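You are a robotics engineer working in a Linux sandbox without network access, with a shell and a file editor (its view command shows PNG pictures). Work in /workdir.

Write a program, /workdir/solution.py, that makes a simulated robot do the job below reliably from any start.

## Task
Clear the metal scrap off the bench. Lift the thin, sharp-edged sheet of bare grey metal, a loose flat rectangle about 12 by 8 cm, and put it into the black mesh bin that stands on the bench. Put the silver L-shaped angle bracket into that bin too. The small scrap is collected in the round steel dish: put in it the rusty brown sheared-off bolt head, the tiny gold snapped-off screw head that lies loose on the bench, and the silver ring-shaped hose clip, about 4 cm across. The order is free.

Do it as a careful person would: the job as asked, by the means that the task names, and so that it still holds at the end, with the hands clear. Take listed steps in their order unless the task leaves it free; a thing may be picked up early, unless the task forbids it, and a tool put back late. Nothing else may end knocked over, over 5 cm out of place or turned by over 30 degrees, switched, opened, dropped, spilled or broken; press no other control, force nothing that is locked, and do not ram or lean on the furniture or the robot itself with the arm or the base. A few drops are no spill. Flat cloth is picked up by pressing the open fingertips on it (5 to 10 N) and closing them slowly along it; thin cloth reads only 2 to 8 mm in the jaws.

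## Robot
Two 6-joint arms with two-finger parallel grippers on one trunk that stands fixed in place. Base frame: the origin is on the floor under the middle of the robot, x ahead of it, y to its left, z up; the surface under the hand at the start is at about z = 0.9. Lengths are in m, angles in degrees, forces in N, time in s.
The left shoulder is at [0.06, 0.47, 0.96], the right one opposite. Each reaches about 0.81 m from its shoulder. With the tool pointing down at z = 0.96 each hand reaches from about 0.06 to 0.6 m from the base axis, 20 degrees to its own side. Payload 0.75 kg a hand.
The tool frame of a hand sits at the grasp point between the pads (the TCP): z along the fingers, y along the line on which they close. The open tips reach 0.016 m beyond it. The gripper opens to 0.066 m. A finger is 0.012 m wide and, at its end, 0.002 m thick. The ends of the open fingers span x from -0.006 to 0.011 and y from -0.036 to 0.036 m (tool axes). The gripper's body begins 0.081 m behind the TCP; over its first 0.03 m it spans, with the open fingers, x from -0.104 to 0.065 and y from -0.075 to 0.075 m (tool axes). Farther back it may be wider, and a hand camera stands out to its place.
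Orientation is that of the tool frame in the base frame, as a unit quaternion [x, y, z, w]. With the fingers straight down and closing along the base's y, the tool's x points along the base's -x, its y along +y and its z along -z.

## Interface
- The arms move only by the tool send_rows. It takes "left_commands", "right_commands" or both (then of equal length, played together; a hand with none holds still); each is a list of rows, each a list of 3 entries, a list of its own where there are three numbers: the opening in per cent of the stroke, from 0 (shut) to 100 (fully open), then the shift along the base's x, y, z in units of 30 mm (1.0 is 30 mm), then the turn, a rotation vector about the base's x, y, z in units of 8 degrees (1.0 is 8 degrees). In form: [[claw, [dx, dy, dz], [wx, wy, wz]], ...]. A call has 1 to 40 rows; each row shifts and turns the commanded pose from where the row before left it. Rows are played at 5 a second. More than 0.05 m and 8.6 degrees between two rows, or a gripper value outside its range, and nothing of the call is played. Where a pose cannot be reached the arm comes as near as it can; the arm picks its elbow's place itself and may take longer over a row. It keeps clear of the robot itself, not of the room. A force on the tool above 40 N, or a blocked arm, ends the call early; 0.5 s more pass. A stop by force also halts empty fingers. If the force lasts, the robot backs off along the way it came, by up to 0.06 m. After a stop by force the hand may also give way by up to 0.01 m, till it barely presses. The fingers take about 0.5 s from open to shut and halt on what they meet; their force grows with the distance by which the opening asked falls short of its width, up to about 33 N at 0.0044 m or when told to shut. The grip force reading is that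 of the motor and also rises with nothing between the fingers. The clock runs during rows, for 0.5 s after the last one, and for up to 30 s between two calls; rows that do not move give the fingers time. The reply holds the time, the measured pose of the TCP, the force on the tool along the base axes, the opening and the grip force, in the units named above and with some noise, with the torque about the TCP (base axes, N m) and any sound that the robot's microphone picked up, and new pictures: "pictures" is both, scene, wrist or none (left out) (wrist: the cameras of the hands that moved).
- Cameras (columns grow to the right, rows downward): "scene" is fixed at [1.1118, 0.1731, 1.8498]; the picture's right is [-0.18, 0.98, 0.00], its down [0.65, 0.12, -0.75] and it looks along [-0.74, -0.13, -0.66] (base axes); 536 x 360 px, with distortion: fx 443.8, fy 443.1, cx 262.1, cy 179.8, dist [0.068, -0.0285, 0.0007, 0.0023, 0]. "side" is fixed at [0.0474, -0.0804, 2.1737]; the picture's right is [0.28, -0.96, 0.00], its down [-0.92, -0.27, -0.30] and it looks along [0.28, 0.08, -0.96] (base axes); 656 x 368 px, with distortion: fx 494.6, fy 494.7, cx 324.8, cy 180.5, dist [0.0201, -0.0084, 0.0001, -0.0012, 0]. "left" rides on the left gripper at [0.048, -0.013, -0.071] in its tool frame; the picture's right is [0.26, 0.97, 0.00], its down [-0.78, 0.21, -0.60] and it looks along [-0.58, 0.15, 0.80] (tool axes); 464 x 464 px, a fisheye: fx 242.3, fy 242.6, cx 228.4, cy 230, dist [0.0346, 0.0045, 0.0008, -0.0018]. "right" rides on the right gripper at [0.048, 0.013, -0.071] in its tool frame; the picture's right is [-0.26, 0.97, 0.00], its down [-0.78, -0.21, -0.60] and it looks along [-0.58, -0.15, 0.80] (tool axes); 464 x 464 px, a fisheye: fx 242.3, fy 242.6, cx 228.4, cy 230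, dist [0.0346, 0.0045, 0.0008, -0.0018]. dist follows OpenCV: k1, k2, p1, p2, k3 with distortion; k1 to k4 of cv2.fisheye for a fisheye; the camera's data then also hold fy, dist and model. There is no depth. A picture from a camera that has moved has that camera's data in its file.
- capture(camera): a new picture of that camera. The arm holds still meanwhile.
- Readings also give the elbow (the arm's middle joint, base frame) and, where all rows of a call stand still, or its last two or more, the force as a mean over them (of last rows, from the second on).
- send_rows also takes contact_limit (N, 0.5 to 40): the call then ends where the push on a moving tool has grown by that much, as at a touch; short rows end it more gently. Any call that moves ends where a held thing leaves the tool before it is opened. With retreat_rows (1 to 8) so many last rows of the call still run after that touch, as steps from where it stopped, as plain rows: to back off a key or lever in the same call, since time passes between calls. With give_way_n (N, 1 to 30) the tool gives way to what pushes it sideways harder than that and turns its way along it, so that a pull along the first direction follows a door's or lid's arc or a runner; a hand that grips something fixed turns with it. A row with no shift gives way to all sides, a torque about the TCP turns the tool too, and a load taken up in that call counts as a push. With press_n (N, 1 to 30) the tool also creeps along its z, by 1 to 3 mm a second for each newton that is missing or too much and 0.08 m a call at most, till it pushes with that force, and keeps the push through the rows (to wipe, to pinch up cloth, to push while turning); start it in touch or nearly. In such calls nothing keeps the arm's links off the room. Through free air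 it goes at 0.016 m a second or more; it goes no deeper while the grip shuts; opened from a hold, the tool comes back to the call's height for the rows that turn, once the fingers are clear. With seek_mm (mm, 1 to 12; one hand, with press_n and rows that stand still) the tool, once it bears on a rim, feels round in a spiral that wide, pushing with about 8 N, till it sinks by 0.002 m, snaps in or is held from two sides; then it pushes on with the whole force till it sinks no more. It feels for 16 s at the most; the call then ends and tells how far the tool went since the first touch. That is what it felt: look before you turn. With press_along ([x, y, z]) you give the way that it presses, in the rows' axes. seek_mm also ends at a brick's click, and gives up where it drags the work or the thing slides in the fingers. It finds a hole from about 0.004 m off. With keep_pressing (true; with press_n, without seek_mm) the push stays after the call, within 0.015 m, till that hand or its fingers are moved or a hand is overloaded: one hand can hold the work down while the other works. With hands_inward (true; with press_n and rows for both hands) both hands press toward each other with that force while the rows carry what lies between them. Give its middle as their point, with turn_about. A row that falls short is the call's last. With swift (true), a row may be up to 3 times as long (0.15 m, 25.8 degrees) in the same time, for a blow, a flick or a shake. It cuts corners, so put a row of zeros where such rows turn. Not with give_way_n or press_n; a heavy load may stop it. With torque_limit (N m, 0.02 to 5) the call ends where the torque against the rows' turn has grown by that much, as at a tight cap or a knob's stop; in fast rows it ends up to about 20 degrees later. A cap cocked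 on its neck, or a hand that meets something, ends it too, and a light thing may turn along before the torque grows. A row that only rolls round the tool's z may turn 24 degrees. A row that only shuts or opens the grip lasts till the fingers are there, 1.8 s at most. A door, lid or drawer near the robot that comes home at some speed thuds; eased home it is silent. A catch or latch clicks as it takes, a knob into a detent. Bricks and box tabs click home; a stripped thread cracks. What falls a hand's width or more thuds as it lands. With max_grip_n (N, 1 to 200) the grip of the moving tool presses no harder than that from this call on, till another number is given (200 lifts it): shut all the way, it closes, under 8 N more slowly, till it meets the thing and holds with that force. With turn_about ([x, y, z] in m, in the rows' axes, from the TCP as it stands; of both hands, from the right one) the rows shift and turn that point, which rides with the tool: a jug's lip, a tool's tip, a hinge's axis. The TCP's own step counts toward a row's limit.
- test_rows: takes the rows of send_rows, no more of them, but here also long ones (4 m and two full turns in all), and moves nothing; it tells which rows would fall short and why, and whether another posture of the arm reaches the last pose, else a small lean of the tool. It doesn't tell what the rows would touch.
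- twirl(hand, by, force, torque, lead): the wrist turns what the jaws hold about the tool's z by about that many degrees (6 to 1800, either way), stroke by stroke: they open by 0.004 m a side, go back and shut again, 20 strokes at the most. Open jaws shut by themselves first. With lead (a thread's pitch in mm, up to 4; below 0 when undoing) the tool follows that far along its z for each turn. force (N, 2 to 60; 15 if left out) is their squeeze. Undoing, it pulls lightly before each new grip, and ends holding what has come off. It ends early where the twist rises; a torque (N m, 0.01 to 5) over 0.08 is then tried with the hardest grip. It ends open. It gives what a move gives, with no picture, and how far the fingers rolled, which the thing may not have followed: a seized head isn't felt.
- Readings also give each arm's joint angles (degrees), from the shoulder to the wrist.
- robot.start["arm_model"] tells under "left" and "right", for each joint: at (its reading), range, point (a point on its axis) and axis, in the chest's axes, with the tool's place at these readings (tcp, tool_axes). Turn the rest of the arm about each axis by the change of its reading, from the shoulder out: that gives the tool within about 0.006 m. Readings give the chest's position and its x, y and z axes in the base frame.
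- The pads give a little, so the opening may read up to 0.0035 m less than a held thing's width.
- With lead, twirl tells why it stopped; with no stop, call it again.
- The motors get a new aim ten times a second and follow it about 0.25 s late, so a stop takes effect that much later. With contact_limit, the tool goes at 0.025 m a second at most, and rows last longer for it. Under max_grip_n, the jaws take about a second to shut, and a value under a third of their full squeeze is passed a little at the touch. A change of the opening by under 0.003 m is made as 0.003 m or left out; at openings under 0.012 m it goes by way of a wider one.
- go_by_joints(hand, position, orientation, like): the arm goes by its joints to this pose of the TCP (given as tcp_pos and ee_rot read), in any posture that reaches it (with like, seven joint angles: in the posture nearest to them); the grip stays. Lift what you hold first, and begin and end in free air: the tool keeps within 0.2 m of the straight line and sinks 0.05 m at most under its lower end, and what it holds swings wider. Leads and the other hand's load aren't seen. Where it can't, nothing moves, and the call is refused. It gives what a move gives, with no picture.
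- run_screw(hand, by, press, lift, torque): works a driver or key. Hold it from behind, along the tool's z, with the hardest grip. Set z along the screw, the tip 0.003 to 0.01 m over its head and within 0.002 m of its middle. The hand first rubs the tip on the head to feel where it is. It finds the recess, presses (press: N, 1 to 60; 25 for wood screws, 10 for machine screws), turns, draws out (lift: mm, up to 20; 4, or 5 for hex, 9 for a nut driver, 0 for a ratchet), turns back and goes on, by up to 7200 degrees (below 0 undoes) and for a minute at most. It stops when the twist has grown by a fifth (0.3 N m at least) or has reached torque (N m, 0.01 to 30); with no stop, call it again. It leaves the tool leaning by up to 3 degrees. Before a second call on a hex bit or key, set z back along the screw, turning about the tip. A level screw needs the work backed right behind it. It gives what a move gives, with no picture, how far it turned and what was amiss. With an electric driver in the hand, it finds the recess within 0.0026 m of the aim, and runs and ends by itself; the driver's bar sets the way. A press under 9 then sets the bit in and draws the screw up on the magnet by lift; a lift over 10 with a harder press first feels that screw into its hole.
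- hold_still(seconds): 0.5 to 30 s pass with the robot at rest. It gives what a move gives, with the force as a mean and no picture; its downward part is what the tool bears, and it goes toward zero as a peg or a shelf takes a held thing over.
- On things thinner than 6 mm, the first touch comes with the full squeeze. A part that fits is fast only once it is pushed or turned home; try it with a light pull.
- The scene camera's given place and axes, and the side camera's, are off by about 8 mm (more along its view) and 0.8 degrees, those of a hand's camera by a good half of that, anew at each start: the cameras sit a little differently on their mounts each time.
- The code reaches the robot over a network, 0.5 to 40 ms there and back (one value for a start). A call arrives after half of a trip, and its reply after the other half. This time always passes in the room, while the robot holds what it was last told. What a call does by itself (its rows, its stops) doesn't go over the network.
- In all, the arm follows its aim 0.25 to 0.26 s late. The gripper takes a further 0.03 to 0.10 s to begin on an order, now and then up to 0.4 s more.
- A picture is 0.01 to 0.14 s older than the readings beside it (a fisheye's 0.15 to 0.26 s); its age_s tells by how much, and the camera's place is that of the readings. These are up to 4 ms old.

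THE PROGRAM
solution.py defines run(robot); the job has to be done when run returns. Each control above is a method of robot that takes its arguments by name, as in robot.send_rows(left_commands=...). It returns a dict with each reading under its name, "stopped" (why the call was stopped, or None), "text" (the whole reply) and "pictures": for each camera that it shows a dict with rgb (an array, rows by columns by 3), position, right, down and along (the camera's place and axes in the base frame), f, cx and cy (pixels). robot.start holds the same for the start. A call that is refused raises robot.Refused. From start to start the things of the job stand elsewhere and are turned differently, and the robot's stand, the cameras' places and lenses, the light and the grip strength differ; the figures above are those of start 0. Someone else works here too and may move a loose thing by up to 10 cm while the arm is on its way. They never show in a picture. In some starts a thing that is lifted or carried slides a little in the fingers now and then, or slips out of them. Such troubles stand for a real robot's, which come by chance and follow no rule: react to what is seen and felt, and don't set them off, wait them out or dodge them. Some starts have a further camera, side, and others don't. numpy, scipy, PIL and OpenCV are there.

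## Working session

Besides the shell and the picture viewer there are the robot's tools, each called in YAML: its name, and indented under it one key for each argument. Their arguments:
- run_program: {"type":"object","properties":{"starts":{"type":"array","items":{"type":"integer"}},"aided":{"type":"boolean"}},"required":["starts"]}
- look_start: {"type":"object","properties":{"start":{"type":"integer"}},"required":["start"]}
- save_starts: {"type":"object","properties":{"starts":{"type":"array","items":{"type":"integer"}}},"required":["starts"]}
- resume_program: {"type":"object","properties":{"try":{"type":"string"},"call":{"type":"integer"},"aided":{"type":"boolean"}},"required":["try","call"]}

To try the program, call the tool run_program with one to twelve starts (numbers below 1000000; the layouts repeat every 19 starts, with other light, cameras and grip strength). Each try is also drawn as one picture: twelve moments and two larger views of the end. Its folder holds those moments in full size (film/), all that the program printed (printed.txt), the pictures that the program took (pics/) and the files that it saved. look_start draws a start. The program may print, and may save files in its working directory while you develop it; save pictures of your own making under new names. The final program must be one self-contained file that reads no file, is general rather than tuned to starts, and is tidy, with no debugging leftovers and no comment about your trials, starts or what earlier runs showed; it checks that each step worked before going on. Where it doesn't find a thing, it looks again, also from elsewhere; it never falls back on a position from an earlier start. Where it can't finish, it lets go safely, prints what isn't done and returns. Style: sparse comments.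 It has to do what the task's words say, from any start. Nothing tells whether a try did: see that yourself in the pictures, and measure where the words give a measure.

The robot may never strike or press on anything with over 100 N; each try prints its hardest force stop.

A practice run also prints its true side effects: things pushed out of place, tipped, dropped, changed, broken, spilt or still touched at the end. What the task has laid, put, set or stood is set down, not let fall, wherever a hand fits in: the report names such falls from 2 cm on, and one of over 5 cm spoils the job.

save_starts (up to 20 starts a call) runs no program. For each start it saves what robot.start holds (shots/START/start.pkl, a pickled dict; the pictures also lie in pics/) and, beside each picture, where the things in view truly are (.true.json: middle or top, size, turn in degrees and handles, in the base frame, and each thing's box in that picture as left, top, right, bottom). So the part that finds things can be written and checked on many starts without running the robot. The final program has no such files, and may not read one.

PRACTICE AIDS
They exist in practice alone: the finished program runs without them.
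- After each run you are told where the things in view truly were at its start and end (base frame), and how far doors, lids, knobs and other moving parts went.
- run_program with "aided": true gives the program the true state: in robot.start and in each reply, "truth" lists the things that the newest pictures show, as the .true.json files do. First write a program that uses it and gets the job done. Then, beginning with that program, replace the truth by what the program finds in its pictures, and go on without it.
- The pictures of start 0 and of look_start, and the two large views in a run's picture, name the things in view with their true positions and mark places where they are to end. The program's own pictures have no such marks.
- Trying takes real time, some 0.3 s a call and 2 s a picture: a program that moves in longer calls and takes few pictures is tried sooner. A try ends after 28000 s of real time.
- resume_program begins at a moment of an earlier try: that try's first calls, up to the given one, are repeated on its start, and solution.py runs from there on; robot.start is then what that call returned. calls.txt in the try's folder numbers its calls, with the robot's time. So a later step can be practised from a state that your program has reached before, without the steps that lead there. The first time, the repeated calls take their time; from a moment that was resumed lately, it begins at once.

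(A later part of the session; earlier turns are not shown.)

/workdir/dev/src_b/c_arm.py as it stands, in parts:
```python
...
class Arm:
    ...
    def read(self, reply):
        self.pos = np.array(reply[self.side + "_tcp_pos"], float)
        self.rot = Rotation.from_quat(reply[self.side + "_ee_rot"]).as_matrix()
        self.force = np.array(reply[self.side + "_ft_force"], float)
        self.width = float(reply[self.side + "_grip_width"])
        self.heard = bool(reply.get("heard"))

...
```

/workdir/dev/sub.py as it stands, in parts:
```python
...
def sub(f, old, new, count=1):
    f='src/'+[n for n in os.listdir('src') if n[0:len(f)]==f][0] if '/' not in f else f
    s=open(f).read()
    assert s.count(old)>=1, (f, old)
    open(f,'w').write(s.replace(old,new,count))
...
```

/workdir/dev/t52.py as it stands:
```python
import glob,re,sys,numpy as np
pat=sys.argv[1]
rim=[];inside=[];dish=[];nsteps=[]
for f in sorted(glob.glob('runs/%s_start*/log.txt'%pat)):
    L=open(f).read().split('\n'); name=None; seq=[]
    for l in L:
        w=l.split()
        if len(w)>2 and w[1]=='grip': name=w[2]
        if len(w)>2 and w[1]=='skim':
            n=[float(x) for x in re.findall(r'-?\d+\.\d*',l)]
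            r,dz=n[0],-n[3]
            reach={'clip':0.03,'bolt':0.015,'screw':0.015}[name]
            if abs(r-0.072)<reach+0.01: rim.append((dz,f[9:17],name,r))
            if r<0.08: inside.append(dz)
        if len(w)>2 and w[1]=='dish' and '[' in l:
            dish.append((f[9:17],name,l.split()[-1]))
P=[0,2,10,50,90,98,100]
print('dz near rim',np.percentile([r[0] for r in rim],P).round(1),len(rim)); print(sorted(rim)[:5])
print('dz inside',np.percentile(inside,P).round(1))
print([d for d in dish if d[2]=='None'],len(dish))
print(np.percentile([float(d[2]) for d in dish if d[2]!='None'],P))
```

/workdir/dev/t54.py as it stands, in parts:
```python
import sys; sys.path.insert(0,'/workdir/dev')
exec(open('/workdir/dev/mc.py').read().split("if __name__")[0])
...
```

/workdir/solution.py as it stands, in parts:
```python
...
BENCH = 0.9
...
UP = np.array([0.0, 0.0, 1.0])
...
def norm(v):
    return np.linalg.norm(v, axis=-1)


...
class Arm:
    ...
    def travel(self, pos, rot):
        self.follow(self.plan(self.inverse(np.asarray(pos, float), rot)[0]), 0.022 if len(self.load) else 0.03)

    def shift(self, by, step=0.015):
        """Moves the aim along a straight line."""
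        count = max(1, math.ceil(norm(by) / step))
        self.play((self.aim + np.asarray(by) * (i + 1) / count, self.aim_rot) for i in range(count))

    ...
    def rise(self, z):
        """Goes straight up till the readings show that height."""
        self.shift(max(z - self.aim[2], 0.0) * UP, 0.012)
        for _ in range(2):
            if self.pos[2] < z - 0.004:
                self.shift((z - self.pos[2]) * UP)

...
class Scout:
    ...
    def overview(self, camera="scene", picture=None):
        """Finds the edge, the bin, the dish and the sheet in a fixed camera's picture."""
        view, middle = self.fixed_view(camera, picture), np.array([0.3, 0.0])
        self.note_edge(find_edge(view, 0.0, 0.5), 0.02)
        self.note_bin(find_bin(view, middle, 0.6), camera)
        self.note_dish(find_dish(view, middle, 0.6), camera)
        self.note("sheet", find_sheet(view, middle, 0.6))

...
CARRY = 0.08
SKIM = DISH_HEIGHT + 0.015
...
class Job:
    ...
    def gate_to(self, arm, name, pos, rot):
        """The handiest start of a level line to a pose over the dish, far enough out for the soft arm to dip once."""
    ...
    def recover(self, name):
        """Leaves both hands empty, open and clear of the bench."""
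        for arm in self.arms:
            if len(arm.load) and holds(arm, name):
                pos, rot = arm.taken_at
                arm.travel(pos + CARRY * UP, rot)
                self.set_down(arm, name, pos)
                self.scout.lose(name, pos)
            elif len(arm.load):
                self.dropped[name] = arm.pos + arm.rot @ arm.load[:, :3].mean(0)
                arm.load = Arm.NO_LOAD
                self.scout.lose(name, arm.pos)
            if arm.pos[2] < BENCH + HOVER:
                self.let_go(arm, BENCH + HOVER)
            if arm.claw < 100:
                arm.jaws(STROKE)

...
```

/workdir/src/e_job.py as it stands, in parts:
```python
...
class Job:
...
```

```bash
cd /workdir && cat src/d_scout.py; echo -----; diff dev/src_b/e_job.py src/e_job.py; for f in a_geom b_see b_things c_arm d_scout; do diff -q dev/src_b/$f.py src/$f.py; done; cat mk.sh mkfinal.py
```

```text
# ---------------------------------------------------------------- keeping track

FINDERS = {"clip": find_clip, "bolt": find_bolt, "screw": find_screw, "bracket": find_bracket, "sheet": find_sheet}
BULK = {"clip": (0.029, 0.012), "bolt": (0.009, 0.009), "screw": (0.006, 0.008), "bracket": (0.033, 0.05)}


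def likeliest(readings):
    values, doubts = zip(*readings)
    return np.average(values, 0, np.power(doubts, -2.0))


class Scout:
    """Takes the pictures and keeps the best knowledge of where everything is."""

    def __init__(self, robot, room, arms):
        self.robot, self.room, self.arms = robot, room, arms
        self.leads, self.misleads = dict.fromkeys(FINDERS), {name: [] for name in FINDERS}
        self.edges, self.dish_doubt = [], 1.0
        self.in_scene, self.scene_errors = {}, [(np.zeros(2), 0.016)]
        self.open_jaws, self.mounts, self.first_views = {arm: [] for arm in arms}, {}, {}
        self.stations = []
        self.cells = at(grid(np.arange(0.22, 0.63, 0.025), np.arange(-0.72, 0.73, 0.025)), BENCH)
        self.unseen = self.likely = np.exp(-norm((self.cells[:, :2] - [0.3, 0.0]) / [0.25, 0.6]) ** 2)

    def begin(self):
        pictures = self.robot.start["pictures"]
        for camera in ("scene", "side"):
            if camera in pictures:
                self.overview(camera, pictures[camera])
        for arm in self.arms:
            self.scan(arm, self.hand_view(arm, pictures.get(arm.side)), FINDERS)

    def view(self, camera, picture, **setting):
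        first = self.first_views.get(camera)
        view = View(picture, self.room, first and first.wood, **setting)
        self.first_views.setdefault(camera, view)
        return view

    def fixed_view(self, camera, picture=None):
        picture = picture or self.robot.capture(camera=camera)["pictures"][camera]
        balls = [ball for arm in self.arms for ball in zip(*arm.spheres(arm.inverse(arm.pos, arm.rot)[0]))]
        return self.view(camera, picture, balls=balls)

    def hand_view(self, arm, picture=None):
        if picture is None:
            arm.read(self.robot.hold_still(seconds=0.5))
            picture = self.robot.capture(camera=arm.side)["pictures"][arm.side]
        shots = self.open_jaws[arm]
        if arm.width > STROKE - 0.001 and (len(shots) < 4 or arm not in self.mounts):
            shots.append(np.asarray(picture["rgb"], np.float32)[..., :3].mean(-1))
            mount = camera_mount(picture, arm.pos, arm.rot, np.max(shots, 0))
            if mount is not None:
                self.mounts[arm] = mount
        return self.view(arm.side, picture, hand=(arm.pos, arm.rot, arm.width), mount=self.mounts.get(arm, np.zeros(3)))

    def overview(self, camera="scene", picture=None):
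        """Finds the edge, the bin, the dish and the sheet in a fixed camera's picture."""
        view, middle = self.fixed_view(camera, picture), np.array([0.3, 0.0])
        self.note_edge(find_edge(view, 0.0, 0.5), 0.02)
        self.note_bin(find_bin(view, middle, 0.6), camera)
        self.note_dish(find_dish(view, middle, 0.6), camera)
        self.note("sheet", find_sheet(view, middle, 0.6))

    def note_edge(self, edge, doubt):
        if edge[2] > 0.85 and abs(edge[1]) < 0.15:
            self.edges.append((edge[0], doubt))
            self.room.edge = likeliest(self.edges)

    def place_bin(self, name, seen, camera):
        """The bin is followed in the scene camera, whose error is learnt from what other cameras show too."""
        if camera == "scene":
            self.in_scene[name] = seen.xy
        elif name in self.in_scene and norm(self.in_scene[name] - seen.xy) < 0.04:
            self.scene_errors.append((self.in_scene[name] - seen.xy, seen.doubt))
        if "bin" in self.in_scene:
            self.room.bin = self.in_scene["bin"] - likeliest(self.scene_errors)

    def note_bin(self, seen, camera=None):
        if seen is not None:
            self.room.bin = seen.xy
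            self.place_bin("bin", seen, camera)

    def note_dish(self, seen, camera=None):
        if seen is None:
            return
        self.place_bin("dish", seen, camera)
        moved = self.room.dish is not None and norm(seen.xy - self.room.dish) > 2 * (seen.doubt + self.dish_doubt)
        if seen.doubt < self.dish_doubt or (moved and seen.quality > 0.75):
            self.room.dish, self.dish_doubt = seen.xy, seen.doubt

    def check_dish(self, arm):
        """The dish as the hand sees it from where it is, else from higher up, where the fingers hide less."""
        self.dish_doubt = 1.0
        seen = find_dish(self.hand_view(arm), self.room.dish, 0.14)
        if seen is None:
            self.overview()
            x, y, z, heading = grid([-0.12, -0.06, 0], [-0.06, 0, 0.06], [0.15, 0.2], np.arange(0, 360, 30)).T
            pos, rot = at(self.room.dish + np.c_[x, y], BENCH + z), tool_frame(heading, 10.0)
            around_dish = at(self.room.dish + 0.12 * circle(12), BENCH + DISH_HEIGHT)
            arm.travel(*self.vantage([arm], pos, rot, around_dish, 3 * arm.turn_cost(rot))[1:])
            seen = find_dish(self.hand_view(arm), self.room.dish, 0.2)
        self.note_dish(seen)
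        return seen

    def bin_moved(self):
        seen = find_bin(self.fixed_view("scene"), self.room.bin, 0.14)
        LOG("check bin", seen and (seen.xy.round(3), round(seen.quality, 2)), self.in_scene, self.room.bin.round(3))
        if seen is None or norm(seen.xy - self.in_scene.get("bin", self.room.bin)) < 0.025:
            return False
        self.note_bin(seen, "scene")
        return True

    def surroundings(self, view):
        """Brings the edge, the bin and the dish up to date from a hand's picture; gives the dish if it shows."""
        room, here = self.room, view.hand[0]
        if view.pos[0] > room.edge:
            reach = norm(here - [room.edge, here[1], BENCH])
            self.note_edge(find_edge(view, here[1], 0.12, (room.edge - 0.06, room.edge + 0.06)), 0.003 + 0.06 * reach)
        if room.bin is None:
            self.note_bin(find_bin(view, here, 0.35))
        dish = find_dish(view, *((here, 0.35) if room.dish is None else (room.dish, 0.13)))
        self.note_dish(dish)
        return dish

    def on_bench(self, sightings):
        room = self.room
        return [s for s in sightings if s.xy[0] > room.edge - 0.01 - s.doubt
                and any(norm(s.xy - arm.shoulder[:2]) < REACH for arm in self.arms)
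                and (room.dish is None or norm(s.xy - room.dish) > DISH_RIM - 0.005)
                and (room.bin is None or norm(s.xy - room.bin) > BIN_FOOT - 0.01)]

    def trust(self, name, seen):
        if seen is None:
            return -1.0
        return seen.quality - 6 * seen.doubt - 0.25 * sum(norm(seen.xy - xy) < 0.035 for xy in self.misleads[name])

    def sees(self, name):
        return self.trust(name, self.leads[name]) > 0.45

    def note(self, name, sightings):
        self.set_lead(name, max([self.leads[name]] + self.on_bench(sightings), key=lambda s: self.trust(name, s)))

    def set_lead(self, name, seen):
        self.leads[name] = seen
        self.room.lumps.pop(name, None)
        if seen is not None and name in BULK:
            self.room.lumps[name] = (seen.xy, *BULK[name])

    def lose(self, name, near):
        """Forgets a thing's place, so that the next search begins round there."""
        self.set_lead(name, None)
        self.stations = []
        self.unseen = 0.2 * self.likely + np.exp(-(norm(self.cells[:, :2] - near[:2]) / 0.13) ** 2)

    def shows(self, arm, pos, rot, pts):
        """Which of the points the open hand's camera has in view, for one pose or for rows of them."""
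        view = self.first_views[arm.side]
        from_pos, from_rot, _ = view.hand
        return np.isfinite(view.sample(view.clear, from_pos + (pts - pos[..., None, :]) @ rot @ from_rot.T))

    def vantage(self, arms, pos, rot, pts, cost=0.0, margin=0.04):
        """Of the given arms and poses, those that show the points best."""
        costs = np.array([cost + arm.rate(pos, rot, margin=margin) + norm(pos - arm.pos)
                          + 15 * (1 - self.shows(arm, pos, rot, pts).mean(-1)) for arm in arms])
        which, i = np.unravel_index(np.argmin(costs), costs.shape)
        if not np.isfinite(costs[which, i]):
            raise Setback("no hand gets to a place to look from")
        return arms[which], pos[i], rot[i]

    def in_sight(self, arm, pos, rot):
        """Which cells of the bench the open hand's camera shows well from a pose."""
        eye = pos + rot @ HAND_EYE
        return (self.shows(arm, pos, rot, self.cells) & ~behind_bin(self.room, eye, self.cells)
                & (norm(self.cells - eye) < 0.33) & (self.cells[:, 0] > self.room.edge - 0.02))

    def scan(self, arm, view, names):
        dish = self.surroundings(view)
        for name in names:
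            found = FINDERS[name](view, arm.pos, 0.25)
            self.note(name, [s for s in found if dish is None or norm(s.xy - dish.xy) > DISH_RIM])
        self.unseen = np.where(self.in_sight(arm, arm.pos, arm.rot), 0.2, 1.0) * self.unseen

    def next_station(self):
        """The arm and pose that show most of what has been seen least."""
        options = []
        farthest = self.room.edge + 0.03 if self.room.bin is None else 0.6
        for arm in self.arms:
            x, y, swing, lean = grid(np.arange(self.room.edge + 0.02, farthest, 0.075), np.arange(-0.6, 0.61, 0.1),
                                     [-70, -35, 0, 35, 70], [-10, 5, 20]).T
            pos = at(np.c_[x, y], BENCH + TIP + 0.15)
            rot = tool_frame(bearing(pos - arm.shoulder) + swing, lean)
            cost = arm.rate(pos, rot, margin=0.05)
            for i in np.flatnonzero(np.isfinite(cost)):
                repeats = sum(norm(pos[i] - p) < 0.11 and norm(turn_between(r, rot[i])) < 40 for p, r in self.stations)
                effort = 1 + 0.1 * cost[i] + 0.5 * norm(pos[i] - arm.pos) + 2 * repeats
                options.append((self.unseen @ self.in_sight(arm, pos[i], rot[i]) / effort, arm, pos[i], rot[i]))
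        return max(options, key=lambda option: option[0])[1:]

    def search(self, names, looks=14):
        """Looks over the bench, from ever new places, till the named things and both containers are found."""
        for look in range(looks):
            missing = [name for name in names if self.trust(name, self.leads[name]) < 0.55 - 0.02 * look]
            if not missing and self.room.bin is not None and self.room.dish is not None:
                return
            arm, pos, rot = self.next_station()
            self.stations.append((pos, rot))
            arm.go(pos, rot)
            self.scan(arm, self.hand_view(arm), names)
            LOG("search", arm.side, pos.round(2), {n: (s.xy.round(3), round(s.quality, 2)) for n, s in self.leads.items() if s and n in names})

    def spot(self, view, name, near, span, floor=BENCH):
        """The thing as a hand's picture shows it close by, or None."""
        found = FINDERS[name](view, near, span) if floor == BENCH else FINDERS[name](view, near, span, floor)
        found = [s for s in found if norm(s.xy - near[:2]) < span]
        return max(self.on_bench(found) if floor == BENCH else found, key=lambda s: s.quality, default=None)

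    def steady(self, arm, name):
        """Looks till the thing is seen twice in the same place, since someone may be moving it."""
        expected, last = self.leads[name].xy, None
        for _ in range(5):
            view = self.hand_view(arm)
            seen = self.spot(view, name, expected, 0.15)
            LOG("steady", name, seen and (seen.xy.round(4), round(seen.quality, 2), round(seen.yaw), seen.lie))
            if seen and last and norm(seen.xy - last.xy) < 0.004:
                self.surroundings(view)
                self.set_lead(name, seen)
                return seen, view
            last = seen or last
        self.misleads[name].append(expected)
        self.lose(name, expected)
        raise Setback("the %s is not where it was seen" % name)
-----
6a7
> SKIM = DISH_HEIGHT + 0.015
287a289,315
>     def gate_to(self, arm, name, pos, rot):
>         """The handiest start of a level line to a pose over the dish, far enough out for the soft arm to dip once."""
>         gates = at(self.room.dish + (DISH_RIM + BULK[name][0] + 0.06) * circle(24), pos[2])
>         way = np.linspace(gates, pos, 8)
>         way = np.concatenate([way, way[:3] - 0.02 * UP, way[:1] + (CARRY - SKIM) * UP])
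>         cost = arm.rate(way, np.broadcast_to(rot, way.shape + (3,)), arm.width, arm.load).sum(0) / 4
>         cost += arm.overreach(gates, rot) + norm(gates - arm.pos) / 0.04
>         cost += 6 * ramp(self.room.edge + 0.06 - gates[:, 0], 0, 0.03)
>         return gates[np.argmin(cost)] if np.isfinite(cost.min()) else pos
> 
>     def skim_in(self, arm, name, pos, rot):
>         """Carries the thing in just above the rim, so that it hasn't far to fall if it slips."""
>         turning = norm(turn_between(arm.aim_rot, rot))
>         if norm(arm.pos - pos) > 0.05 or turning > 25:
>             gate = self.gate_to(arm, name, pos, rot)
>             arm.travel(gate + (CARRY - SKIM) * UP, rot)
>             LOG("gate", gate.round(3), arm.pos.round(3), self.room.dish.round(3))
>             arm.sink(gate)
>         elif turning > 1:
>             arm.travel(arm.aim, rot)
>         for _ in range(10):
>             left = pos - arm.pos
>             LOG("skim", round(norm(arm.pos[:2] - self.room.dish), 3), (left * 1e3).round(1), arm.force)
>             if norm(left) < 0.006:
>                 break
>             arm.shift(at(left * 0.025 / max(norm(left), 0.025), left[2]))
> 
294,295c322,324
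<             above = pose.pos + (CARRY - DISH_FLOOR) * UP
<             arm.travel(above, pose.rot)
---
>             hang = BULK[name][0] * norm(pose.rot[:2] @ arm.taken_at[1][2])
>             above = pose.pos + (SKIM - DISH_FLOOR + hang) * UP
>             self.skim_in(arm, name, above, pose.rot)
299c328
<                 arm.travel(above, pose.rot)
---
>                 self.skim_in(arm, name, above, pose.rot)
406,412c435,451
<     def choose_pinch(self, sheet):
<         options = [(self.pinch_cost(arm, y, sheet), arm, y) for arm in self.arms if self.delivers(arm, "sheet")
<                    for y in arm.shoulder[1] - np.sign(arm.shoulder[1]) * np.arange(PINCH_OFF_SHOULDER, 0.55, 0.02)]
<         cost, arm, y = min(options, key=lambda option: option[0], default=(np.inf, None, None))
<         if not np.isfinite(cost):
<             raise Blocked("there is no way to take the sheet")
<         return arm, y
---
>     def choose_pinch(self):
>         """The hand and the place on the edge; a sheet that lies too close to the bin is drawn out first."""
>         arms = [arm for arm in self.arms if self.delivers(arm, "sheet")]
>         for _ in range(5):
>             sheet = self.scout.leads["sheet"]
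>             options = [(self.pinch_cost(arm, y, sheet), arm, y) for arm in arms
>                        for y in arm.shoulder[1] - np.sign(arm.shoulder[1]) * np.arange(PINCH_OFF_SHOULDER, 0.55, 0.02)]
>             cost, arm, y = min(options, key=lambda option: option[0], default=(np.inf, None, None))
>             if np.isfinite(cost):
>                 return arm, y
>             away = toward(bearing(sheet.xy - self.room.bin))
>             goal = np.maximum(sheet.xy + 0.035 * away - [0.04, 0], [self.room.edge + 0.06, -np.inf])
>             LOG("draw out", sheet.xy.round(3), goal.round(3))
>             if not arms or goal[0] > sheet.xy[0] - 0.01 or norm(sheet.xy - self.room.bin) > 0.3:
>                 break
>             self.drag_sheet(sheet.xy, goal, 0.025 * away, 0.02)
>         raise Blocked("there is no way to take the sheet")
419c458
<                                              for xy in np.linspace(start, end, 3) for h in (0.003, HOVER)) / 3
---
>                                              for xy in np.linspace(start, end, 5) for h in (0.003, HOVER)) / 5
440,442c479,480
<     def drag_sheet(self, start, end):
<         """Presses the shut fingertips on the sheet and slides it."""
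<         press = np.array([0.012, 0.0]) if end[0] < self.room.edge + 0.04 else np.zeros(2)
---
>     def drag_sheet(self, start, end, press, leeway):
>         """Presses the shut fingertips that far off the sheet's middle and slides it, if it still lies at its start."""
448c486
<         if norm(seen.xy - start) > 0.03:
---
>         if norm(seen.xy - start) > leeway:
475c513
<         arm, y = self.choose_pinch(self.scout.leads["sheet"])
---
>         arm, y = self.choose_pinch()
476a515
>         last_seen = np.inf
484c523,524
<             self.drag_sheet(sheet.xy, np.array(goal))
---
>             lies_still, last_seen = norm(sheet.xy - last_seen) < 0.01, sheet.xy
>             self.drag_sheet(sheet.xy, np.array(goal), [0.012 if last_leg else 0, 0], 0.06 if lies_still else 0.03)
#!/bin/sh
cd /workdir && cat src/a_geom.py src/b_see.py src/b_things.py src/c_arm.py src/d_scout.py src/e_job.py dev/log.py > solution.py && python -c "import ast;ast.parse(open('solution.py').read())" && wc -l solution.py
import re,ast,sys
s=''.join(open('/workdir/src/'+f).read() for f in('a_geom.py','b_see.py','b_things.py','c_arm.py','d_scout.py','e_job.py'))
s=''.join(l for l in s.splitlines(True) if not (l.strip().startswith('LOG(') or '#dbg' in l or '.info =' in l))
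s=re.sub(r'    (\w+) = (Sighting\(.*\))\n    return (\[?)\1(\]?)\n',r'    return \3\2\4\n',s)
s=re.sub(r'\n{4,}','\n\n\n',s)
s=re.sub(r'([^\n])\n\n# ------',r'\1\n\n\n# ------',s)
ast.parse(s)
assert 'LOG' not in s
open(sys.argv[1] if len(sys.argv)>1 else '/workdir/solution.py','w').write(s)
for i,l in enumerate(s.split('\n'),1):
    if len(l)>120: print('long',i,len(l),l.strip()[:60])
print(s.count('\n'),'lines')
```

```bash
cd /workdir && ls runs | tail -20; ls runs/035_start529; cat dev/inject4.py; cat runs/035_start529/printed.txt | head -50; grep -n -E "gate|skim|dish" runs/035_start529/log.txt | head -90
```

```text
033_start532
033_start533
033_start534
033_start535
033_start540
033_start545
033_start547
033_start564
034_start529
034_start530
034_start532
034_start534
034_start535
034_start545
035_start529
035_start530
035_start532
035_start534
035_start535
035_start545
calls.txt
film
film.png
log.txt
pics
printed.txt
solution.py
views.pkl

_work, _take_sheet, _grasp_for = Job.work, Job.take_sheet, Job.grasp_for
_plant = [1]
def work(self):
    self.done |= {"bolt", "screw"}
    _work(self)
def grasp_for(self, arm, name, seen, margin):
    global LEANS
    old = LEANS
    if name == "clip":
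        LEANS = [-40, 28] if int(self.room.bin[1] * 1e3) % 3 else [28]
    try:
        return _grasp_for(self, arm, name, seen, margin)
    finally:
        LEANS = old
def take_sheet(self):
    if _plant[0]:
        _plant[0] = 0
        rng = np.random.default_rng(int(abs(self.room.bin[1]) * 1e6))
        ang = rng.uniform(180, 275)
        away = toward(ang)
        sheet, _ = self.view_sheet()
        self.drag_sheet(sheet.xy, self.room.bin + 0.225 * away, np.zeros(2), 0.06)
        sheet = self.scout.leads["sheet"]
        gap = 0.06 * abs(math.cos(math.radians(sheet.yaw - ang))) + 0.04 * abs(math.sin(math.radians(sheet.yaw - ang)))
        goal = self.room.bin + (BIN_FOOT + min(gap, 0.05)) * away
        self.drag_sheet(sheet.xy, goal, 0.022 * away, 0.06)
        print("planted", round(ang), goal.round(3))
        self.scout.lose("sheet", goal)
        raise Setback("planted")
    return _take_sheet(self)
Job.work, Job.take_sheet, Job.grasp_for = work, take_sheet, grasp_for
planted 197 [ 0.453 -0.3  ]
Setback: planted.
All the scrap is cleared.
17:39 check bin [ 0.612, -0.259], 0.86 {'bin': [ 0.61215668, -0.25896941], 'dish': [0.543, 0.177]} [ 0.605 -0.253]
37:66 gate [0.425 0.075 0.983] [0.426 0.074 0.984] [0.539 0.189]
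38:67 skim 0.161 [133.3 113.5   0.9] [ 18.8 -22.    5. ]
39:68 skim 0.137 [116.3  96.4   0. ] [ 12.2 -15.6   1.8]
40:69 skim 0.113 [98.5 80.  -3.8] [-7.   5.2 -8.6]
41:70 skim 0.088 [ 79.3  63.8 -11.3] [-16.3  14.   -7.7]
42:71 skim 0.063 [60.1 47.9 -5.5] [-4.8  1.9  3.4]
43:72 skim 0.039 [41.2 32.   3.1] [-20.2  14.5  -6.4]
44:73 skim 0.018 [20.8 18.2  0.6] [-22.9  15.2  -7.7]
45:74 skim 0.016 [3.  3.8 1.1] [-25.6  14.9  -9. ]
46:76 dish [0.555 0.185 0.982] [0.605, 0.221], 0.73
47:77 gate [0.491 0.107 0.978] [0.492 0.108 0.976] [0.605 0.221]
48:78 skim 0.161 [132.1 113.5   2.6] [ 19.9 -17.5   4.4]
49:79 skim 0.14 [117.4  99.1  -2.9] [-7.2  5.8 -8.1]
50:80 skim 0.115 [99.5 81.4 -9.8] [-13.2  10.1  -6.6]
51:81 skim 0.091 [81.5 65.9 -5.9] [-16.1  10.7  -3.6]
52:82 skim 0.067 [62.4 50.7  0.5] [-20.4  11.7  -4.6]
53:83 skim 0.043 [41.9 35.9 -1.1] [-23.1  13.2  -6.7]
54:84 skim 0.018 [21.  18.   1.4] [-25.5  12.7  -7.4]
55:85 skim 0.017 [1.1 2.1 0.8] [-27.4  12.3  -8.5]
56:87 dish [0.622 0.219 0.978] [0.594, 0.191], 0.8
57:88 skim 0.04 [-13.4 -27.2  13.2] [ 26.5 -14.8   4.7]
58:89 skim 0.021 [-2.2 -9.1  1.1] [-8.4  6.5 -8. ]
59:90 skim 0.015 [ 1.2  0.2 -6.8] [-13.4   8.9  -7.6]
60:91 skim 0.016 [-0.1  0.9 -8.8] [-9.3  5.9 -1.4]
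61:92 skim 0.017 [-0.8  1.5  0.3] [11.5 -7.9  4.8]
62:94 dish [0.611 0.19  0.974] [0.599, 0.189], 0.61
63:94 skim 0.012 [-0.7  1.5  0.6] [10.9 -7.1  5.7]
74:111 in dish clip [0.019, 0.001], 0.6
78:118 check bin [ 0.612, -0.259], 0.85 {'bin': [ 0.61215668, -0.25896941], 'dish': [0.543, 0.177]} [ 0.605 -0.253]
82:131 check bin [ 0.612, -0.259], 0.85 {'bin': [ 0.61215668, -0.25896941], 'dish': [0.543, 0.177]} [ 0.605 -0.253]
84:135 check bin [ 0.612, -0.259], 0.85 {'bin': [ 0.61215668, -0.25896941], 'dish': [0.543, 0.177]} [ 0.605 -0.253]
220:343 check bin [ 0.612, -0.259], 0.86 {'bin': [ 0.61215668, -0.25896941], 'dish': [0.543, 0.177]} [ 0.605 -0.253]
222:346 check bin [ 0.612, -0.259], 0.86 {'bin': [ 0.61215668, -0.25896941], 'dish': [0.543, 0.177]} [ 0.605 -0.253]
```

```bash
cd /workdir && cat src/a_geom.py | head -50; cat dev/sub.py; python dev/t52.py 033 2>&1 | tail -30
```

```text
"""Clears the metal scrap off the bench: sheet and bracket into the bin, small parts into the dish."""
import copy
import itertools
import math

import cv2
import numpy as np
from scipy import ndimage, optimize
from scipy.spatial.transform import Rotation

BENCH = 0.9
TIP = 0.016
STAND_TOP, STAND_FRONT = 0.833, 0.185
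BIN_FOOT, BIN_RIM, BIN_HEIGHT, BIN_BAND = 0.109, 0.127, 0.287, 0.028
DISH_RIM, DISH_HEIGHT, DISH_FLOOR = 0.072, 0.042, 0.014
SHEET = np.array([0.12, 0.08])
LEG, LEG_WIDTH = 0.05, 0.035
CLIP_RADIUS = 0.0205
STROKE, REACH = 0.066, 0.72
HAND_EYE = np.array([0.048, 0.0, -0.071])
UP = np.array([0.0, 0.0, 1.0])


class Setback(Exception):
    """A step did not work out; the thing has to be looked for and tried again."""


class Blocked(Setback):
    """There is no room for a step; other things have to be cleared away first."""


def norm(v):
    return np.linalg.norm(v, axis=-1)


def wrap(deg, period=360.0):
    return (deg + period / 2) % period - period / 2


def toward(deg):
    a = np.radians(deg)
    return np.stack([np.cos(a), np.sin(a)], -1)


def bearing(v):
    return np.degrees(np.arctan2(v[..., 1], v[..., 0]))


def at(xy, z):
    xy = np.asarray(xy, float)[..., :2]
import os
os.chdir('/workdir')
def sub(f, old, new, count=1):
    f='src/'+[n for n in os.listdir('src') if n[0:len(f)]==f][0] if '/' not in f else f
    s=open(f).read()
    assert s.count(old)>=1, (f, old)
    open(f,'w').write(s.replace(old,new,count))
def between(f, a, b, new):
    f='src/'+[n for n in os.listdir('src') if n[0:len(f)]==f][0] if '/' not in f else f
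    s=open(f).read(); i=s.index(a); j=s.index(b,i) if b else len(s)
    open(f,'w').write(s[:i]+new+s[j:])
dz near rim [-4.4 -2.8 -1.4 -0.   3.7  9.1 12.3] 92
[(-4.4, 'start540', 'clip', 0.087), (-3.5, 'start500', 'screw', 0.089), (-2.7, 'start564', 'clip', 0.089), (-2.5, 'start534', 'screw', 0.064), (-2.1, 'start564', 'bolt', 0.092)]
dz inside [-16.8  -3.4  -1.1  -0.2   2.6   7.9  12.3]
[] 43
[0.73   0.73   0.77   0.9    0.978  0.9916 1.    ]
```

```bash
cd /workdir && cat > dev/p70.py <<'EOF'
import sys; sys.path.insert(0,'/workdir/dev')
from sub import *
sub('e', '''        if norm(arm.pos - pos) > 0.05 or turning > 25:
            gate = self.gate_to(arm, name, pos, rot)
            arm.travel(''', '''        if norm(arm.pos - pos) > 0.03 or turning > 25:
            arm.rise(pos[2] + CARRY - SKIM)
            gate = self.gate_to(arm, name, pos, rot)
            arm.travel(''')
sub('e', '''                pos, rot = arm.taken_at
                arm.travel(pos + CARRY * UP, rot)''', '''                pos, rot = arm.taken_at
                arm.rise(pos[2] + CARRY)
                arm.travel(pos + CARRY * UP, rot)''')
sub('d', '''        if seen is None:
            self.overview()
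            x, y, z, heading''', '''        if seen is None:
            arm.rise(BENCH + 0.12)
            self.overview()
            x, y, z, heading''')
sub('c', '''        self.shift(max(z - self.aim[2], 0.0) * UP, 0.012)
        for _ in range(2):''', '''        if self.aim[2] < z:
            self.shift((z - self.aim[2]) * UP, 0.012)
        for _ in range(2):''')
EOF
python dev/p70.py && ./mk.sh && grep -n "def run" -A8 solution.py | head -30; tail -30 dev/log.py
```

```text
1778 solution.py
1736:def run(robot):
1737-    job = Job(robot)
1738-    with np.errstate(invalid="ignore"):
1739-        job.work()
1740-    missing = [name for name in FINDERS if name not in job.done]
1741-    print("Not done: " + ", ".join(missing) if missing else "All the scrap is cleared.")
1742-
1743-
1744-_LOG = []
--
1760:def run(robot):
1761-    np.set_printoptions(suppress=True, linewidth=200)
1762-    import builtins, traceback, pickle
1763-    views = {}
1764-    init = View.__init__
1765-    def keep(self, picture, room, wood=None, hand=None, mount=np.zeros(3), balls=()):
1766-        init(self, picture, room, wood, hand, mount, balls)
1767-        if wood is None: LOG("wood", self.wood.round(3))
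1768-        views[_N[0]] = dict(pic={k: v for k, v in picture.items() if k not in ("rgb", "truth")}, room=dict(room.__dict__), wood=wood, hand=hand, mount=mount, balls=balls)
    def __init__(self, r): self._r = r; self.start = r.start; self.Refused = r.Refused
    def __getattr__(self, k):
        f = getattr(self._r, k)
        def g(**kw):
            _N[0] += 1
            r = f(**kw)
            for key in r:
                if ("sound" in key or "heard" in key) and r[key]: LOG("SOUND", key, r[key])
            return r
        return g
_run = run
def run(robot):
    np.set_printoptions(suppress=True, linewidth=200)
    import builtins, traceback, pickle
    views = {}
    init = View.__init__
    def keep(self, picture, room, wood=None, hand=None, mount=np.zeros(3), balls=()):
        init(self, picture, room, wood, hand, mount, balls)
        if wood is None: LOG("wood", self.wood.round(3))
        views[_N[0]] = dict(pic={k: v for k, v in picture.items() if k not in ("rgb", "truth")}, room=dict(room.__dict__), wood=wood, hand=hand, mount=mount, balls=balls)
    View.__init__ = keep
    def pr(*a):
        LOG("PRINT", *a); builtins.print(*a)
    globals()["print"] = pr
    try:
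        _run(_Robot(robot))
    except Exception:
        LOG(traceback.format_exc()); builtins.print(traceback.format_exc()[-300:])
    open("log.txt", "w").write("\n".join(_LOG) + "\n")
    pickle.dump(views, open("views.pkl", "wb"))
```

```bash
cd /workdir && python - <<'EOF'
import sys; sys.path.insert(0,'/workdir/dev')
from sub import *
sub('d','arm.rise(BENCH + 0.12)','arm.rise(arm.pos[2] + 0.03)')
EOF
cat > dev/inject5.py <<'EOF'

_work, _grasp_for = Job.work, Job.grasp_for
def work(self):
    self.done |= {"bolt", "screw", "sheet", "bracket"}
    _work(self)
def grasp_for(self, arm, name, seen, margin):
    global LEANS
    old = LEANS
    if name == "clip":
        LEANS = [-40, 28] if int(self.room.bin[1] * 1e3) % 3 else [28]
    try:
        return _grasp_for(self, arm, name, seen, margin)
    finally:
        LEANS = old
Job.work, Job.grasp_for = work, grasp_for
EOF
cat src/a_geom.py src/b_see.py src/b_things.py src/c_arm.py src/d_scout.py src/e_job.py dev/inject5.py dev/log.py > solution.py; python -c "import ast;ast.parse(open('solution.py').read())"
```

```text
(no output)
```

run_program:
  starts: [529,530]

```text
start 529: the program ran to its end; ended at 163 s after 97 calls; force stops 0; side effects: none; picture: runs/036_start529/film.png
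truly, at the start (base frame, m): box cover plate middle [0.43, -0.42, 0.901], turned -90.0 degrees; waste paper basket middle [0.606, -0.248, 1.045], turned 0.0 degrees; angle bracket middle [0.438, -0.559, 0.925], turned 104.0 degrees; sheared bolt head middle [0.408, 0.26, 0.905], turned -40.0 degrees; steel parts dish middle [0.536, 0.184, 0.921], turned -82.0 degrees; snapped screw head middle [0.372, -0.049, 0.904], turned 111.0 degrees; hose clip middle [0.443, 0.015, 0.906], turned -10.0 degrees
truly, at the end (base frame, m): box cover plate middle [0.43, -0.42, 0.901], turned -90.0 degrees; waste paper basket middle [0.606, -0.248, 1.045], turned 0.0 degrees; angle bracket middle [0.438, -0.559, 0.925], turned 104.0 degrees; steel parts dish middle [0.536, 0.184, 0.921], turned -82.0 degrees; snapped screw head middle [0.372, -0.049, 0.904], turned 111.0 degrees; hose clip middle [0.566, 0.183, 0.92], turned 68.0 degrees
truly, parts that move: clear bit cover turns from 0 (shut) to 200 (open) degrees: 200 at the start, 200 to 200 on the way, 200 at the end; purple case lid turns from 0 (shut) to 191 (open) degrees: 190.6 at the start, 190.6 to 190.6 on the way, 190.6 at the end
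All the scrap is cleared.

start 530: the program ran to its end; ended at 169 s after 121 calls; force stops 0; side effects: none; picture: runs/036_start530/film.png
truly, at the start (base frame, m): box cover plate middle [0.43, -0.17, 0.901], turned -90.0 degrees; waste paper basket middle [0.566, 0.1, 1.045], turned 89.0 degrees; angle bracket middle [0.523, -0.325, 0.925], turned 54.0 degrees; sheared bolt head middle [0.511, 0.445, 0.905], turned 27.0 degrees; steel parts dish middle [0.541, 0.333, 0.921], turned 83.0 degrees; snapped screw head middle [0.375, 0.129, 0.904], turned 90.0 degrees; hose clip middle [0.337, 0.217, 0.906], turned 60.0 degrees
truly, at the end (base frame, m): box cover plate middle [0.43, -0.17, 0.901], turned -90.0 degrees; waste paper basket middle [0.566, 0.1, 1.045], turned 89.0 degrees; angle bracket middle [0.523, -0.325, 0.925], turned 54.0 degrees; sheared bolt head middle [0.511, 0.445, 0.905], turned 27.0 degrees; steel parts dish middle [0.538, 0.334, 0.921], turned 84.0 degrees; hose clip middle [0.544, 0.337, 0.92], turned -47.0 degrees
truly, parts that move: clear bit cover turns from 0 (shut) to 200 (open) degrees: 200 at the start, 200 to 200 on the way, 200 at the end; gauge spindle turns from 0 (shut) to 122 (open) degrees: 0 at the start, 0 to 0 on the way, 0 at the end; red peak hand turns from 0 (shut) to 124 (open) degrees: 0 at the start, 0 to 0 on the way, 0 at the end; purple case lid turns from 0 (shut) to 191 (open) degrees: 190.6 at the start, 190.6 to 190.6 on the way, 190.6 at the end
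Setback: the jaws missed the clip.
All the scrap is cleared.
```

```bash
cd /workdir && head -48 runs/035_start529/log.txt | cut -c1-200; echo; head -60 runs/036_start529/log.txt | cut -c1-200; head -5 runs/035_start529/calls.txt
```

```text
0 wood [0.161 0.23  4.968]
0 wood [0.178 0.221 4.897]
0 wood [0.163 0.221 4.917]
0 wood [0.151 0.226 4.986]
3 search left [0.39 0.1  1.07] {'bolt': [0.41 , 0.257], 0.92, 'screw': [ 0.381, -0.049], 0.83, 'bracket': [ 0.437, -0.558], 0.81, 'sheet': [ 0.426, -0.425], 1.0}
7 search right [ 0.32 -0.3   1.07] {'bolt': [0.41 , 0.257], 0.92, 'screw': [ 0.381, -0.049], 0.83, 'bracket': [ 0.437, -0.558], 0.81, 'sheet': [ 0.441, -0.427], 1.0}
11 search left [0.4  0.4  1.07] {'bolt': [0.41 , 0.257], 0.92, 'screw': [ 0.381, -0.049], 0.83, 'bracket': [ 0.437, -0.558], 0.81, 'sheet': [ 0.441, -0.427], 1.0}
15 search right [ 0.32 -0.1   1.07] {'bolt': [0.41 , 0.257], 0.92, 'screw': [ 0.381, -0.049], 0.83, 'bracket': [ 0.437, -0.558], 0.81, 'sheet': [ 0.441, -0.427], 1.0}
18 search right [ 0.47 -0.5   1.07] {'bolt': [0.41 , 0.257], 0.92, 'screw': [ 0.381, -0.049], 0.83, 'bracket': [ 0.439, -0.562], 0.9, 'sheet': [ 0.426, -0.424], 1.0}
22 search left [0.47 0.5  1.07] {'bolt': [0.41 , 0.257], 0.92, 'screw': [ 0.381, -0.049], 0.83, 'bracket': [ 0.439, -0.562], 0.9, 'sheet': [ 0.426, -0.424], 1.0}
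25 search left [0.47 0.2  1.07] {'bolt': [0.41 , 0.257], 0.92, 'screw': [ 0.381, -0.049], 0.83, 'bracket': [ 0.439, -0.562], 0.9, 'sheet': [ 0.426, -0.424], 1.0}
29 search right [ 0.47 -0.5   1.07] {'bolt': [0.41 , 0.257], 0.92, 'screw': [ 0.381, -0.049], 0.83, 'bracket': [ 0.439, -0.562], 0.9, 'sheet': [ 0.425, -0.426], 1.0}
32 search right [ 0.4  -0.    1.07] {'clip': [0.445, 0.017], 0.68, 'bolt': [0.41 , 0.257], 0.92, 'screw': [ 0.377, -0.053], 0.83, 'bracket': [ 0.439, -0.562], 0.9, 'sheet': [ 0.425, -0.426], 1.0}
32 hover clip left 5.9 [0.445 0.019 0.917] 28.0 -90.0 0
36 steady clip [0.4438, 0.0226], 0.84, 265, None
38 steady clip [0.4439, 0.0226], 0.84, 265, None
39 check bin [ 0.612, -0.259], 0.86 {'bin': [ 0.61215668, -0.25896941], 'dish': [0.543, 0.177]} [ 0.605 -0.253]
43 aim clip [0.4432 0.0256 0.949 ] [0.4426, 0.0241], 0.78, 265
46 aim clip [0.4425 0.0265 0.9399] [0.4426, 0.024 ], 0.75, 265
46 feel 22.5 [ -12.9 -939.9    4.1] [ 0.1 -0.8  0. ]
47 feel 21.2 [  -9.  -938.6    4.1] [-0.4 -0.5  0. ]
48 feel 20.1 [  -5.5 -937.5    5.2] [-1.1  0.3  0. ]
49 feel 15.9 [  -5.6 -933.3    5.3] [-0.4 -0.1  0. ]
50 feel 13.9 [  -4.6 -931.3    6.2] [0.  0.2 0. ]
51 feel 12.4 [  -3.1 -929.8    5.2] [0.3 0.3 0. ]
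52 feel 11.0 [  -1.5 -928.4    5.8] [0.2 0.4 0. ]
53 feel 8.9 [  -0.6 -926.3    5.3] [0.7 0.4 0. ]
54 feel 5.2 [  -1.3 -922.6    6. ] [0.9 0.2 0. ]
55 feel 3.4 [  -0.1 -920.8    5.8] [ 1.3 -0.1  0. ]
56 feel -0.4 [  -0.9 -917.     3.9] [ 1.5 -0.3  0. ]
57 feel -0.6 [   1.9 -916.8    7.8] [0.5 0.4 0. ]
58 feel -0.8 [   4.7 -916.6   13.3] [-0.7  0.8  0. ]
61 aim clip [0.4429 0.025  0.9168] [0.4426, 0.0233], 0.57, 265
61 miss [ 0.  -0.3 -0. ]
62 gentle 0.0398 [-6.6  7.2  2.7]
63 grip clip 0.0392 [-7.9  7.1  2.9]
66 gate [0.425 0.075 0.983] [0.426 0.074 0.984] [0.539 0.189]
67 skim 0.161 [133.3 113.5   0.9] [ 18.8 -22.    5. ]
68 skim 0.137 [116.3  96.4   0. ] [ 12.2 -15.6   1.8]
69 skim 0.113 [98.5 80.  -3.8] [-7.   5.2 -8.6]
70 skim 0.088 [ 79.3  63.8 -11.3] [-16.3  14.   -7.7]
71 skim 0.063 [60.1 47.9 -5.5] [-4.8  1.9  3.4]
72 skim 0.039 [41.2 32.   3.1] [-20.2  14.5  -6.4]
73 skim 0.018 [20.8 18.2  0.6] [-22.9  15.2  -7.7]
74 skim 0.016 [3.  3.8 1.1] [-25.6  14.9  -9. ]
76 dish [0.555 0.185 0.982] [0.605, 0.221], 0.73
77 gate [0.491 0.107 0.978] [0.492 0.108 0.976] [0.605 0.221]
78 skim 0.161 [132.1 113.5   2.6] [ 19.9 -17.5   4.4]

0 wood [0.161 0.23  4.968]
0 wood [0.178 0.221 4.897]
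0 wood [0.163 0.221 4.917]
0 wood [0.151 0.226 4.986]
3 search left [0.39 0.1  1.07] {'bolt': [0.41 , 0.257], 0.92, 'screw': [ 0.381, -0.049], 0.74, 'bracket': [ 0.437, -0.558], 0.81, 'sheet': [ 0.426, -0.425], 1.0}
7 search right [ 0.32 -0.3   1.07] {'bolt': [0.41 , 0.257], 0.92, 'screw': [ 0.381, -0.049], 0.74, 'bracket': [ 0.437, -0.558], 0.81, 'sheet': [ 0.441, -0.426], 1.0}
11 search left [0.4  0.4  1.07] {'bolt': [0.41 , 0.257], 0.92, 'screw': [ 0.381, -0.049], 0.74, 'bracket': [ 0.437, -0.558], 0.81, 'sheet': [ 0.441, -0.426], 1.0}
15 search right [ 0.32 -0.1   1.07] {'bolt': [0.41 , 0.257], 0.92, 'screw': [ 0.371, -0.052], 0.78, 'bracket': [ 0.437, -0.558], 0.81, 'sheet': [ 0.441, -0.426], 1.0}
18 search right [ 0.47 -0.5   1.07] {'bolt': [0.41 , 0.257], 0.92, 'screw': [ 0.371, -0.052], 0.78, 'bracket': [ 0.439, -0.562], 0.9, 'sheet': [ 0.426, -0.424], 1.0}
22 search left [0.47 0.5  1.07] {'bolt': [0.41 , 0.257], 0.92, 'screw': [ 0.371, -0.052], 0.78, 'bracket': [ 0.439, -0.562], 0.9, 'sheet': [ 0.426, -0.424], 1.0}
25 search left [0.47 0.2  1.07] {'bolt': [0.41 , 0.257], 0.92, 'screw': [ 0.371, -0.052], 0.78, 'bracket': [ 0.439, -0.562], 0.9, 'sheet': [ 0.426, -0.424], 1.0}
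29 search right [ 0.47 -0.5   1.07] {'bolt': [0.41 , 0.257], 0.92, 'screw': [ 0.371, -0.052], 0.78, 'bracket': [ 0.439, -0.562], 0.9, 'sheet': [ 0.425, -0.426], 1.0}
32 search right [ 0.4  -0.    1.07] {'clip': [0.446, 0.018], 0.69, 'bolt': [0.41 , 0.257], 0.92, 'screw': [ 0.378, -0.053], 0.88, 'bracket': [ 0.439, -0.562], 0.9, 'sheet': [ 0.425, -0.426], 1.0}
32 hover clip left 5.9 [0.446 0.019 0.917] 28.0 -90.0 0
36 steady clip [0.4435, 0.0235], 0.83, 265, None
38 steady clip [0.4434, 0.0235], 0.82, 265, None
39 check bin [ 0.612, -0.258], 0.85 {'bin': [ 0.61215668, -0.25896941], 'dish': [0.543, 0.177]} [ 0.605 -0.253]
43 aim clip [0.4429 0.0264 0.9469] [0.4425, 0.0248], 0.76, 265
46 aim clip [0.4428 0.0267 0.9414] [0.4423, 0.0252], 0.73, 265
46 feel 24.0 [ -13.5 -941.4    3.2] [-0.5  0.2  0. ]
47 feel 19.2 [ -12.3 -936.6    3.6] [0.1 0.2 0. ]
48 feel 17.6 [ -10.3 -935.     3.9] [-0.2  0.5  0. ]
49 feel 15.2 [  -9.7 -932.6    4.8] [ 0.2 -0.1  0. ]
50 feel 12.7 [  -9.2 -930.1    4. ] [ 0.4 -0.1  0. ]
51 feel 12.8 [  -6.1 -930.2    3.6] [0.1 0.4 0. ]
52 feel 11.6 [  -4.3 -929.     6.1] [-0.4  0.7  0. ]
53 feel 8.7 [  -4.2 -926.1    5.4] [0.2 0.3 0. ]
54 feel 5.4 [  -4.5 -922.8    4.4] [ 0.7 -0.3  0. ]
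55 feel 5.4 [  -1.5 -922.8    5.7] [0.2 0.2 0. ]
56 feel 3.2 [  -0.7 -920.6    4.8] [0.2 0.3 0. ]
57 feel 0.3 [  -0.6 -917.7    6.1] [0.2 0.1 0. ]
58 feel -0.6 [   1.5 -916.8    9.6] [ 0.1 -0.   0. ]
59 feel -0.8 [   4.3 -916.6   13.7] [-0.3  0.1  0. ]
62 aim clip [0.4423 0.0268 0.9168] [0.4422, 0.0242], 0.56, 265
62 miss [-0.8 -0.1  0.4]
63 gentle 0.0398 [ 1.  -0.1  6.3]
64 grip clip 0.0391 [1.7 0.2 6.4]
67 gate [0.424 0.075 0.983] [0.425 0.074 0.985] [0.538 0.189]
68 skim 0.162 [133.8 113.3  -0.4] [ 19.4 -21.2   4.9]
69 skim 0.138 [116.2  97.   -0.5] [ 13.2 -13.9   1.5]
70 skim 0.113 [97.7 80.1 -3.7] [-7.8  7.2 -6.9]
71 skim 0.087 [78.7 62.4 -6.4] [-13.4  10.1  -5.8]
72 skim 0.063 [59.7 48.  -5.8] [-16.1  10.9  -3.6]
73 skim 0.039 [40.6 32.7  0.3] [-21.   14.3  -6.5]
74 skim 0.021 [21.1 20.3  1.3] [-22.9  14.7  -8. ]
75 skim 0.018 [0.5 1.7 1. ] [-25.5  15.3  -8.3]
77 dish [0.556 0.187 0.982] [0.54 , 0.182], 0.96
77 skim 0.017 [ 2.4 -5.3  0.9] [-22.9  13.3  -7.7]
79 dish [0.557 0.187 0.982] [0.538, 0.183], 0.96
79 skim 0.019 [ 2.2 -5.4  0.8] [-20.6  12.3  -6.5]
80 feel 26.9 [  -4.2 -957.9    6.2] [-1.  -2.6  0. ]
81 feel 21.3 [  -5.3 -952.3    5.7] [-0.2 -1.6  0. ]
82 feel 16.8 [  -6.8 -947.8    5.3] [ 0.7 -1.2  0. ]
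83 feel 15.4 [  -5.2 -946.4    5.6] [1.4 1.  0. ]
84 feel 13.3 [  -4.3 -944.3    8.2] [0.8 1.3 0. ]
85 feel 9.1 [  -5.5 -940.1    6.8] [1.3 1.  0. ]
86 feel 8.5 [  -3.1 -939.5    7.7] [0.5 1.4 0. ]
87 feel 4.1 [  -4.5 -935.1    8.1] [0.6 0.8 0. ]
88 feel 3.9 [  -1.7 -934.9   14.1] [0.2 0.9 0. ]
89 feel 4.0 [   1.4 -935.    15. ] [-0.7  1.2  0. ]
1 9.6 s send_rows
2 10.7 s hold_still
3 10.7 s capture
4 17.1 s send_rows
5 19.4 s send_rows
```

```bash
cd /workdir && ./mk.sh
```

```text
1778 solution.py
```

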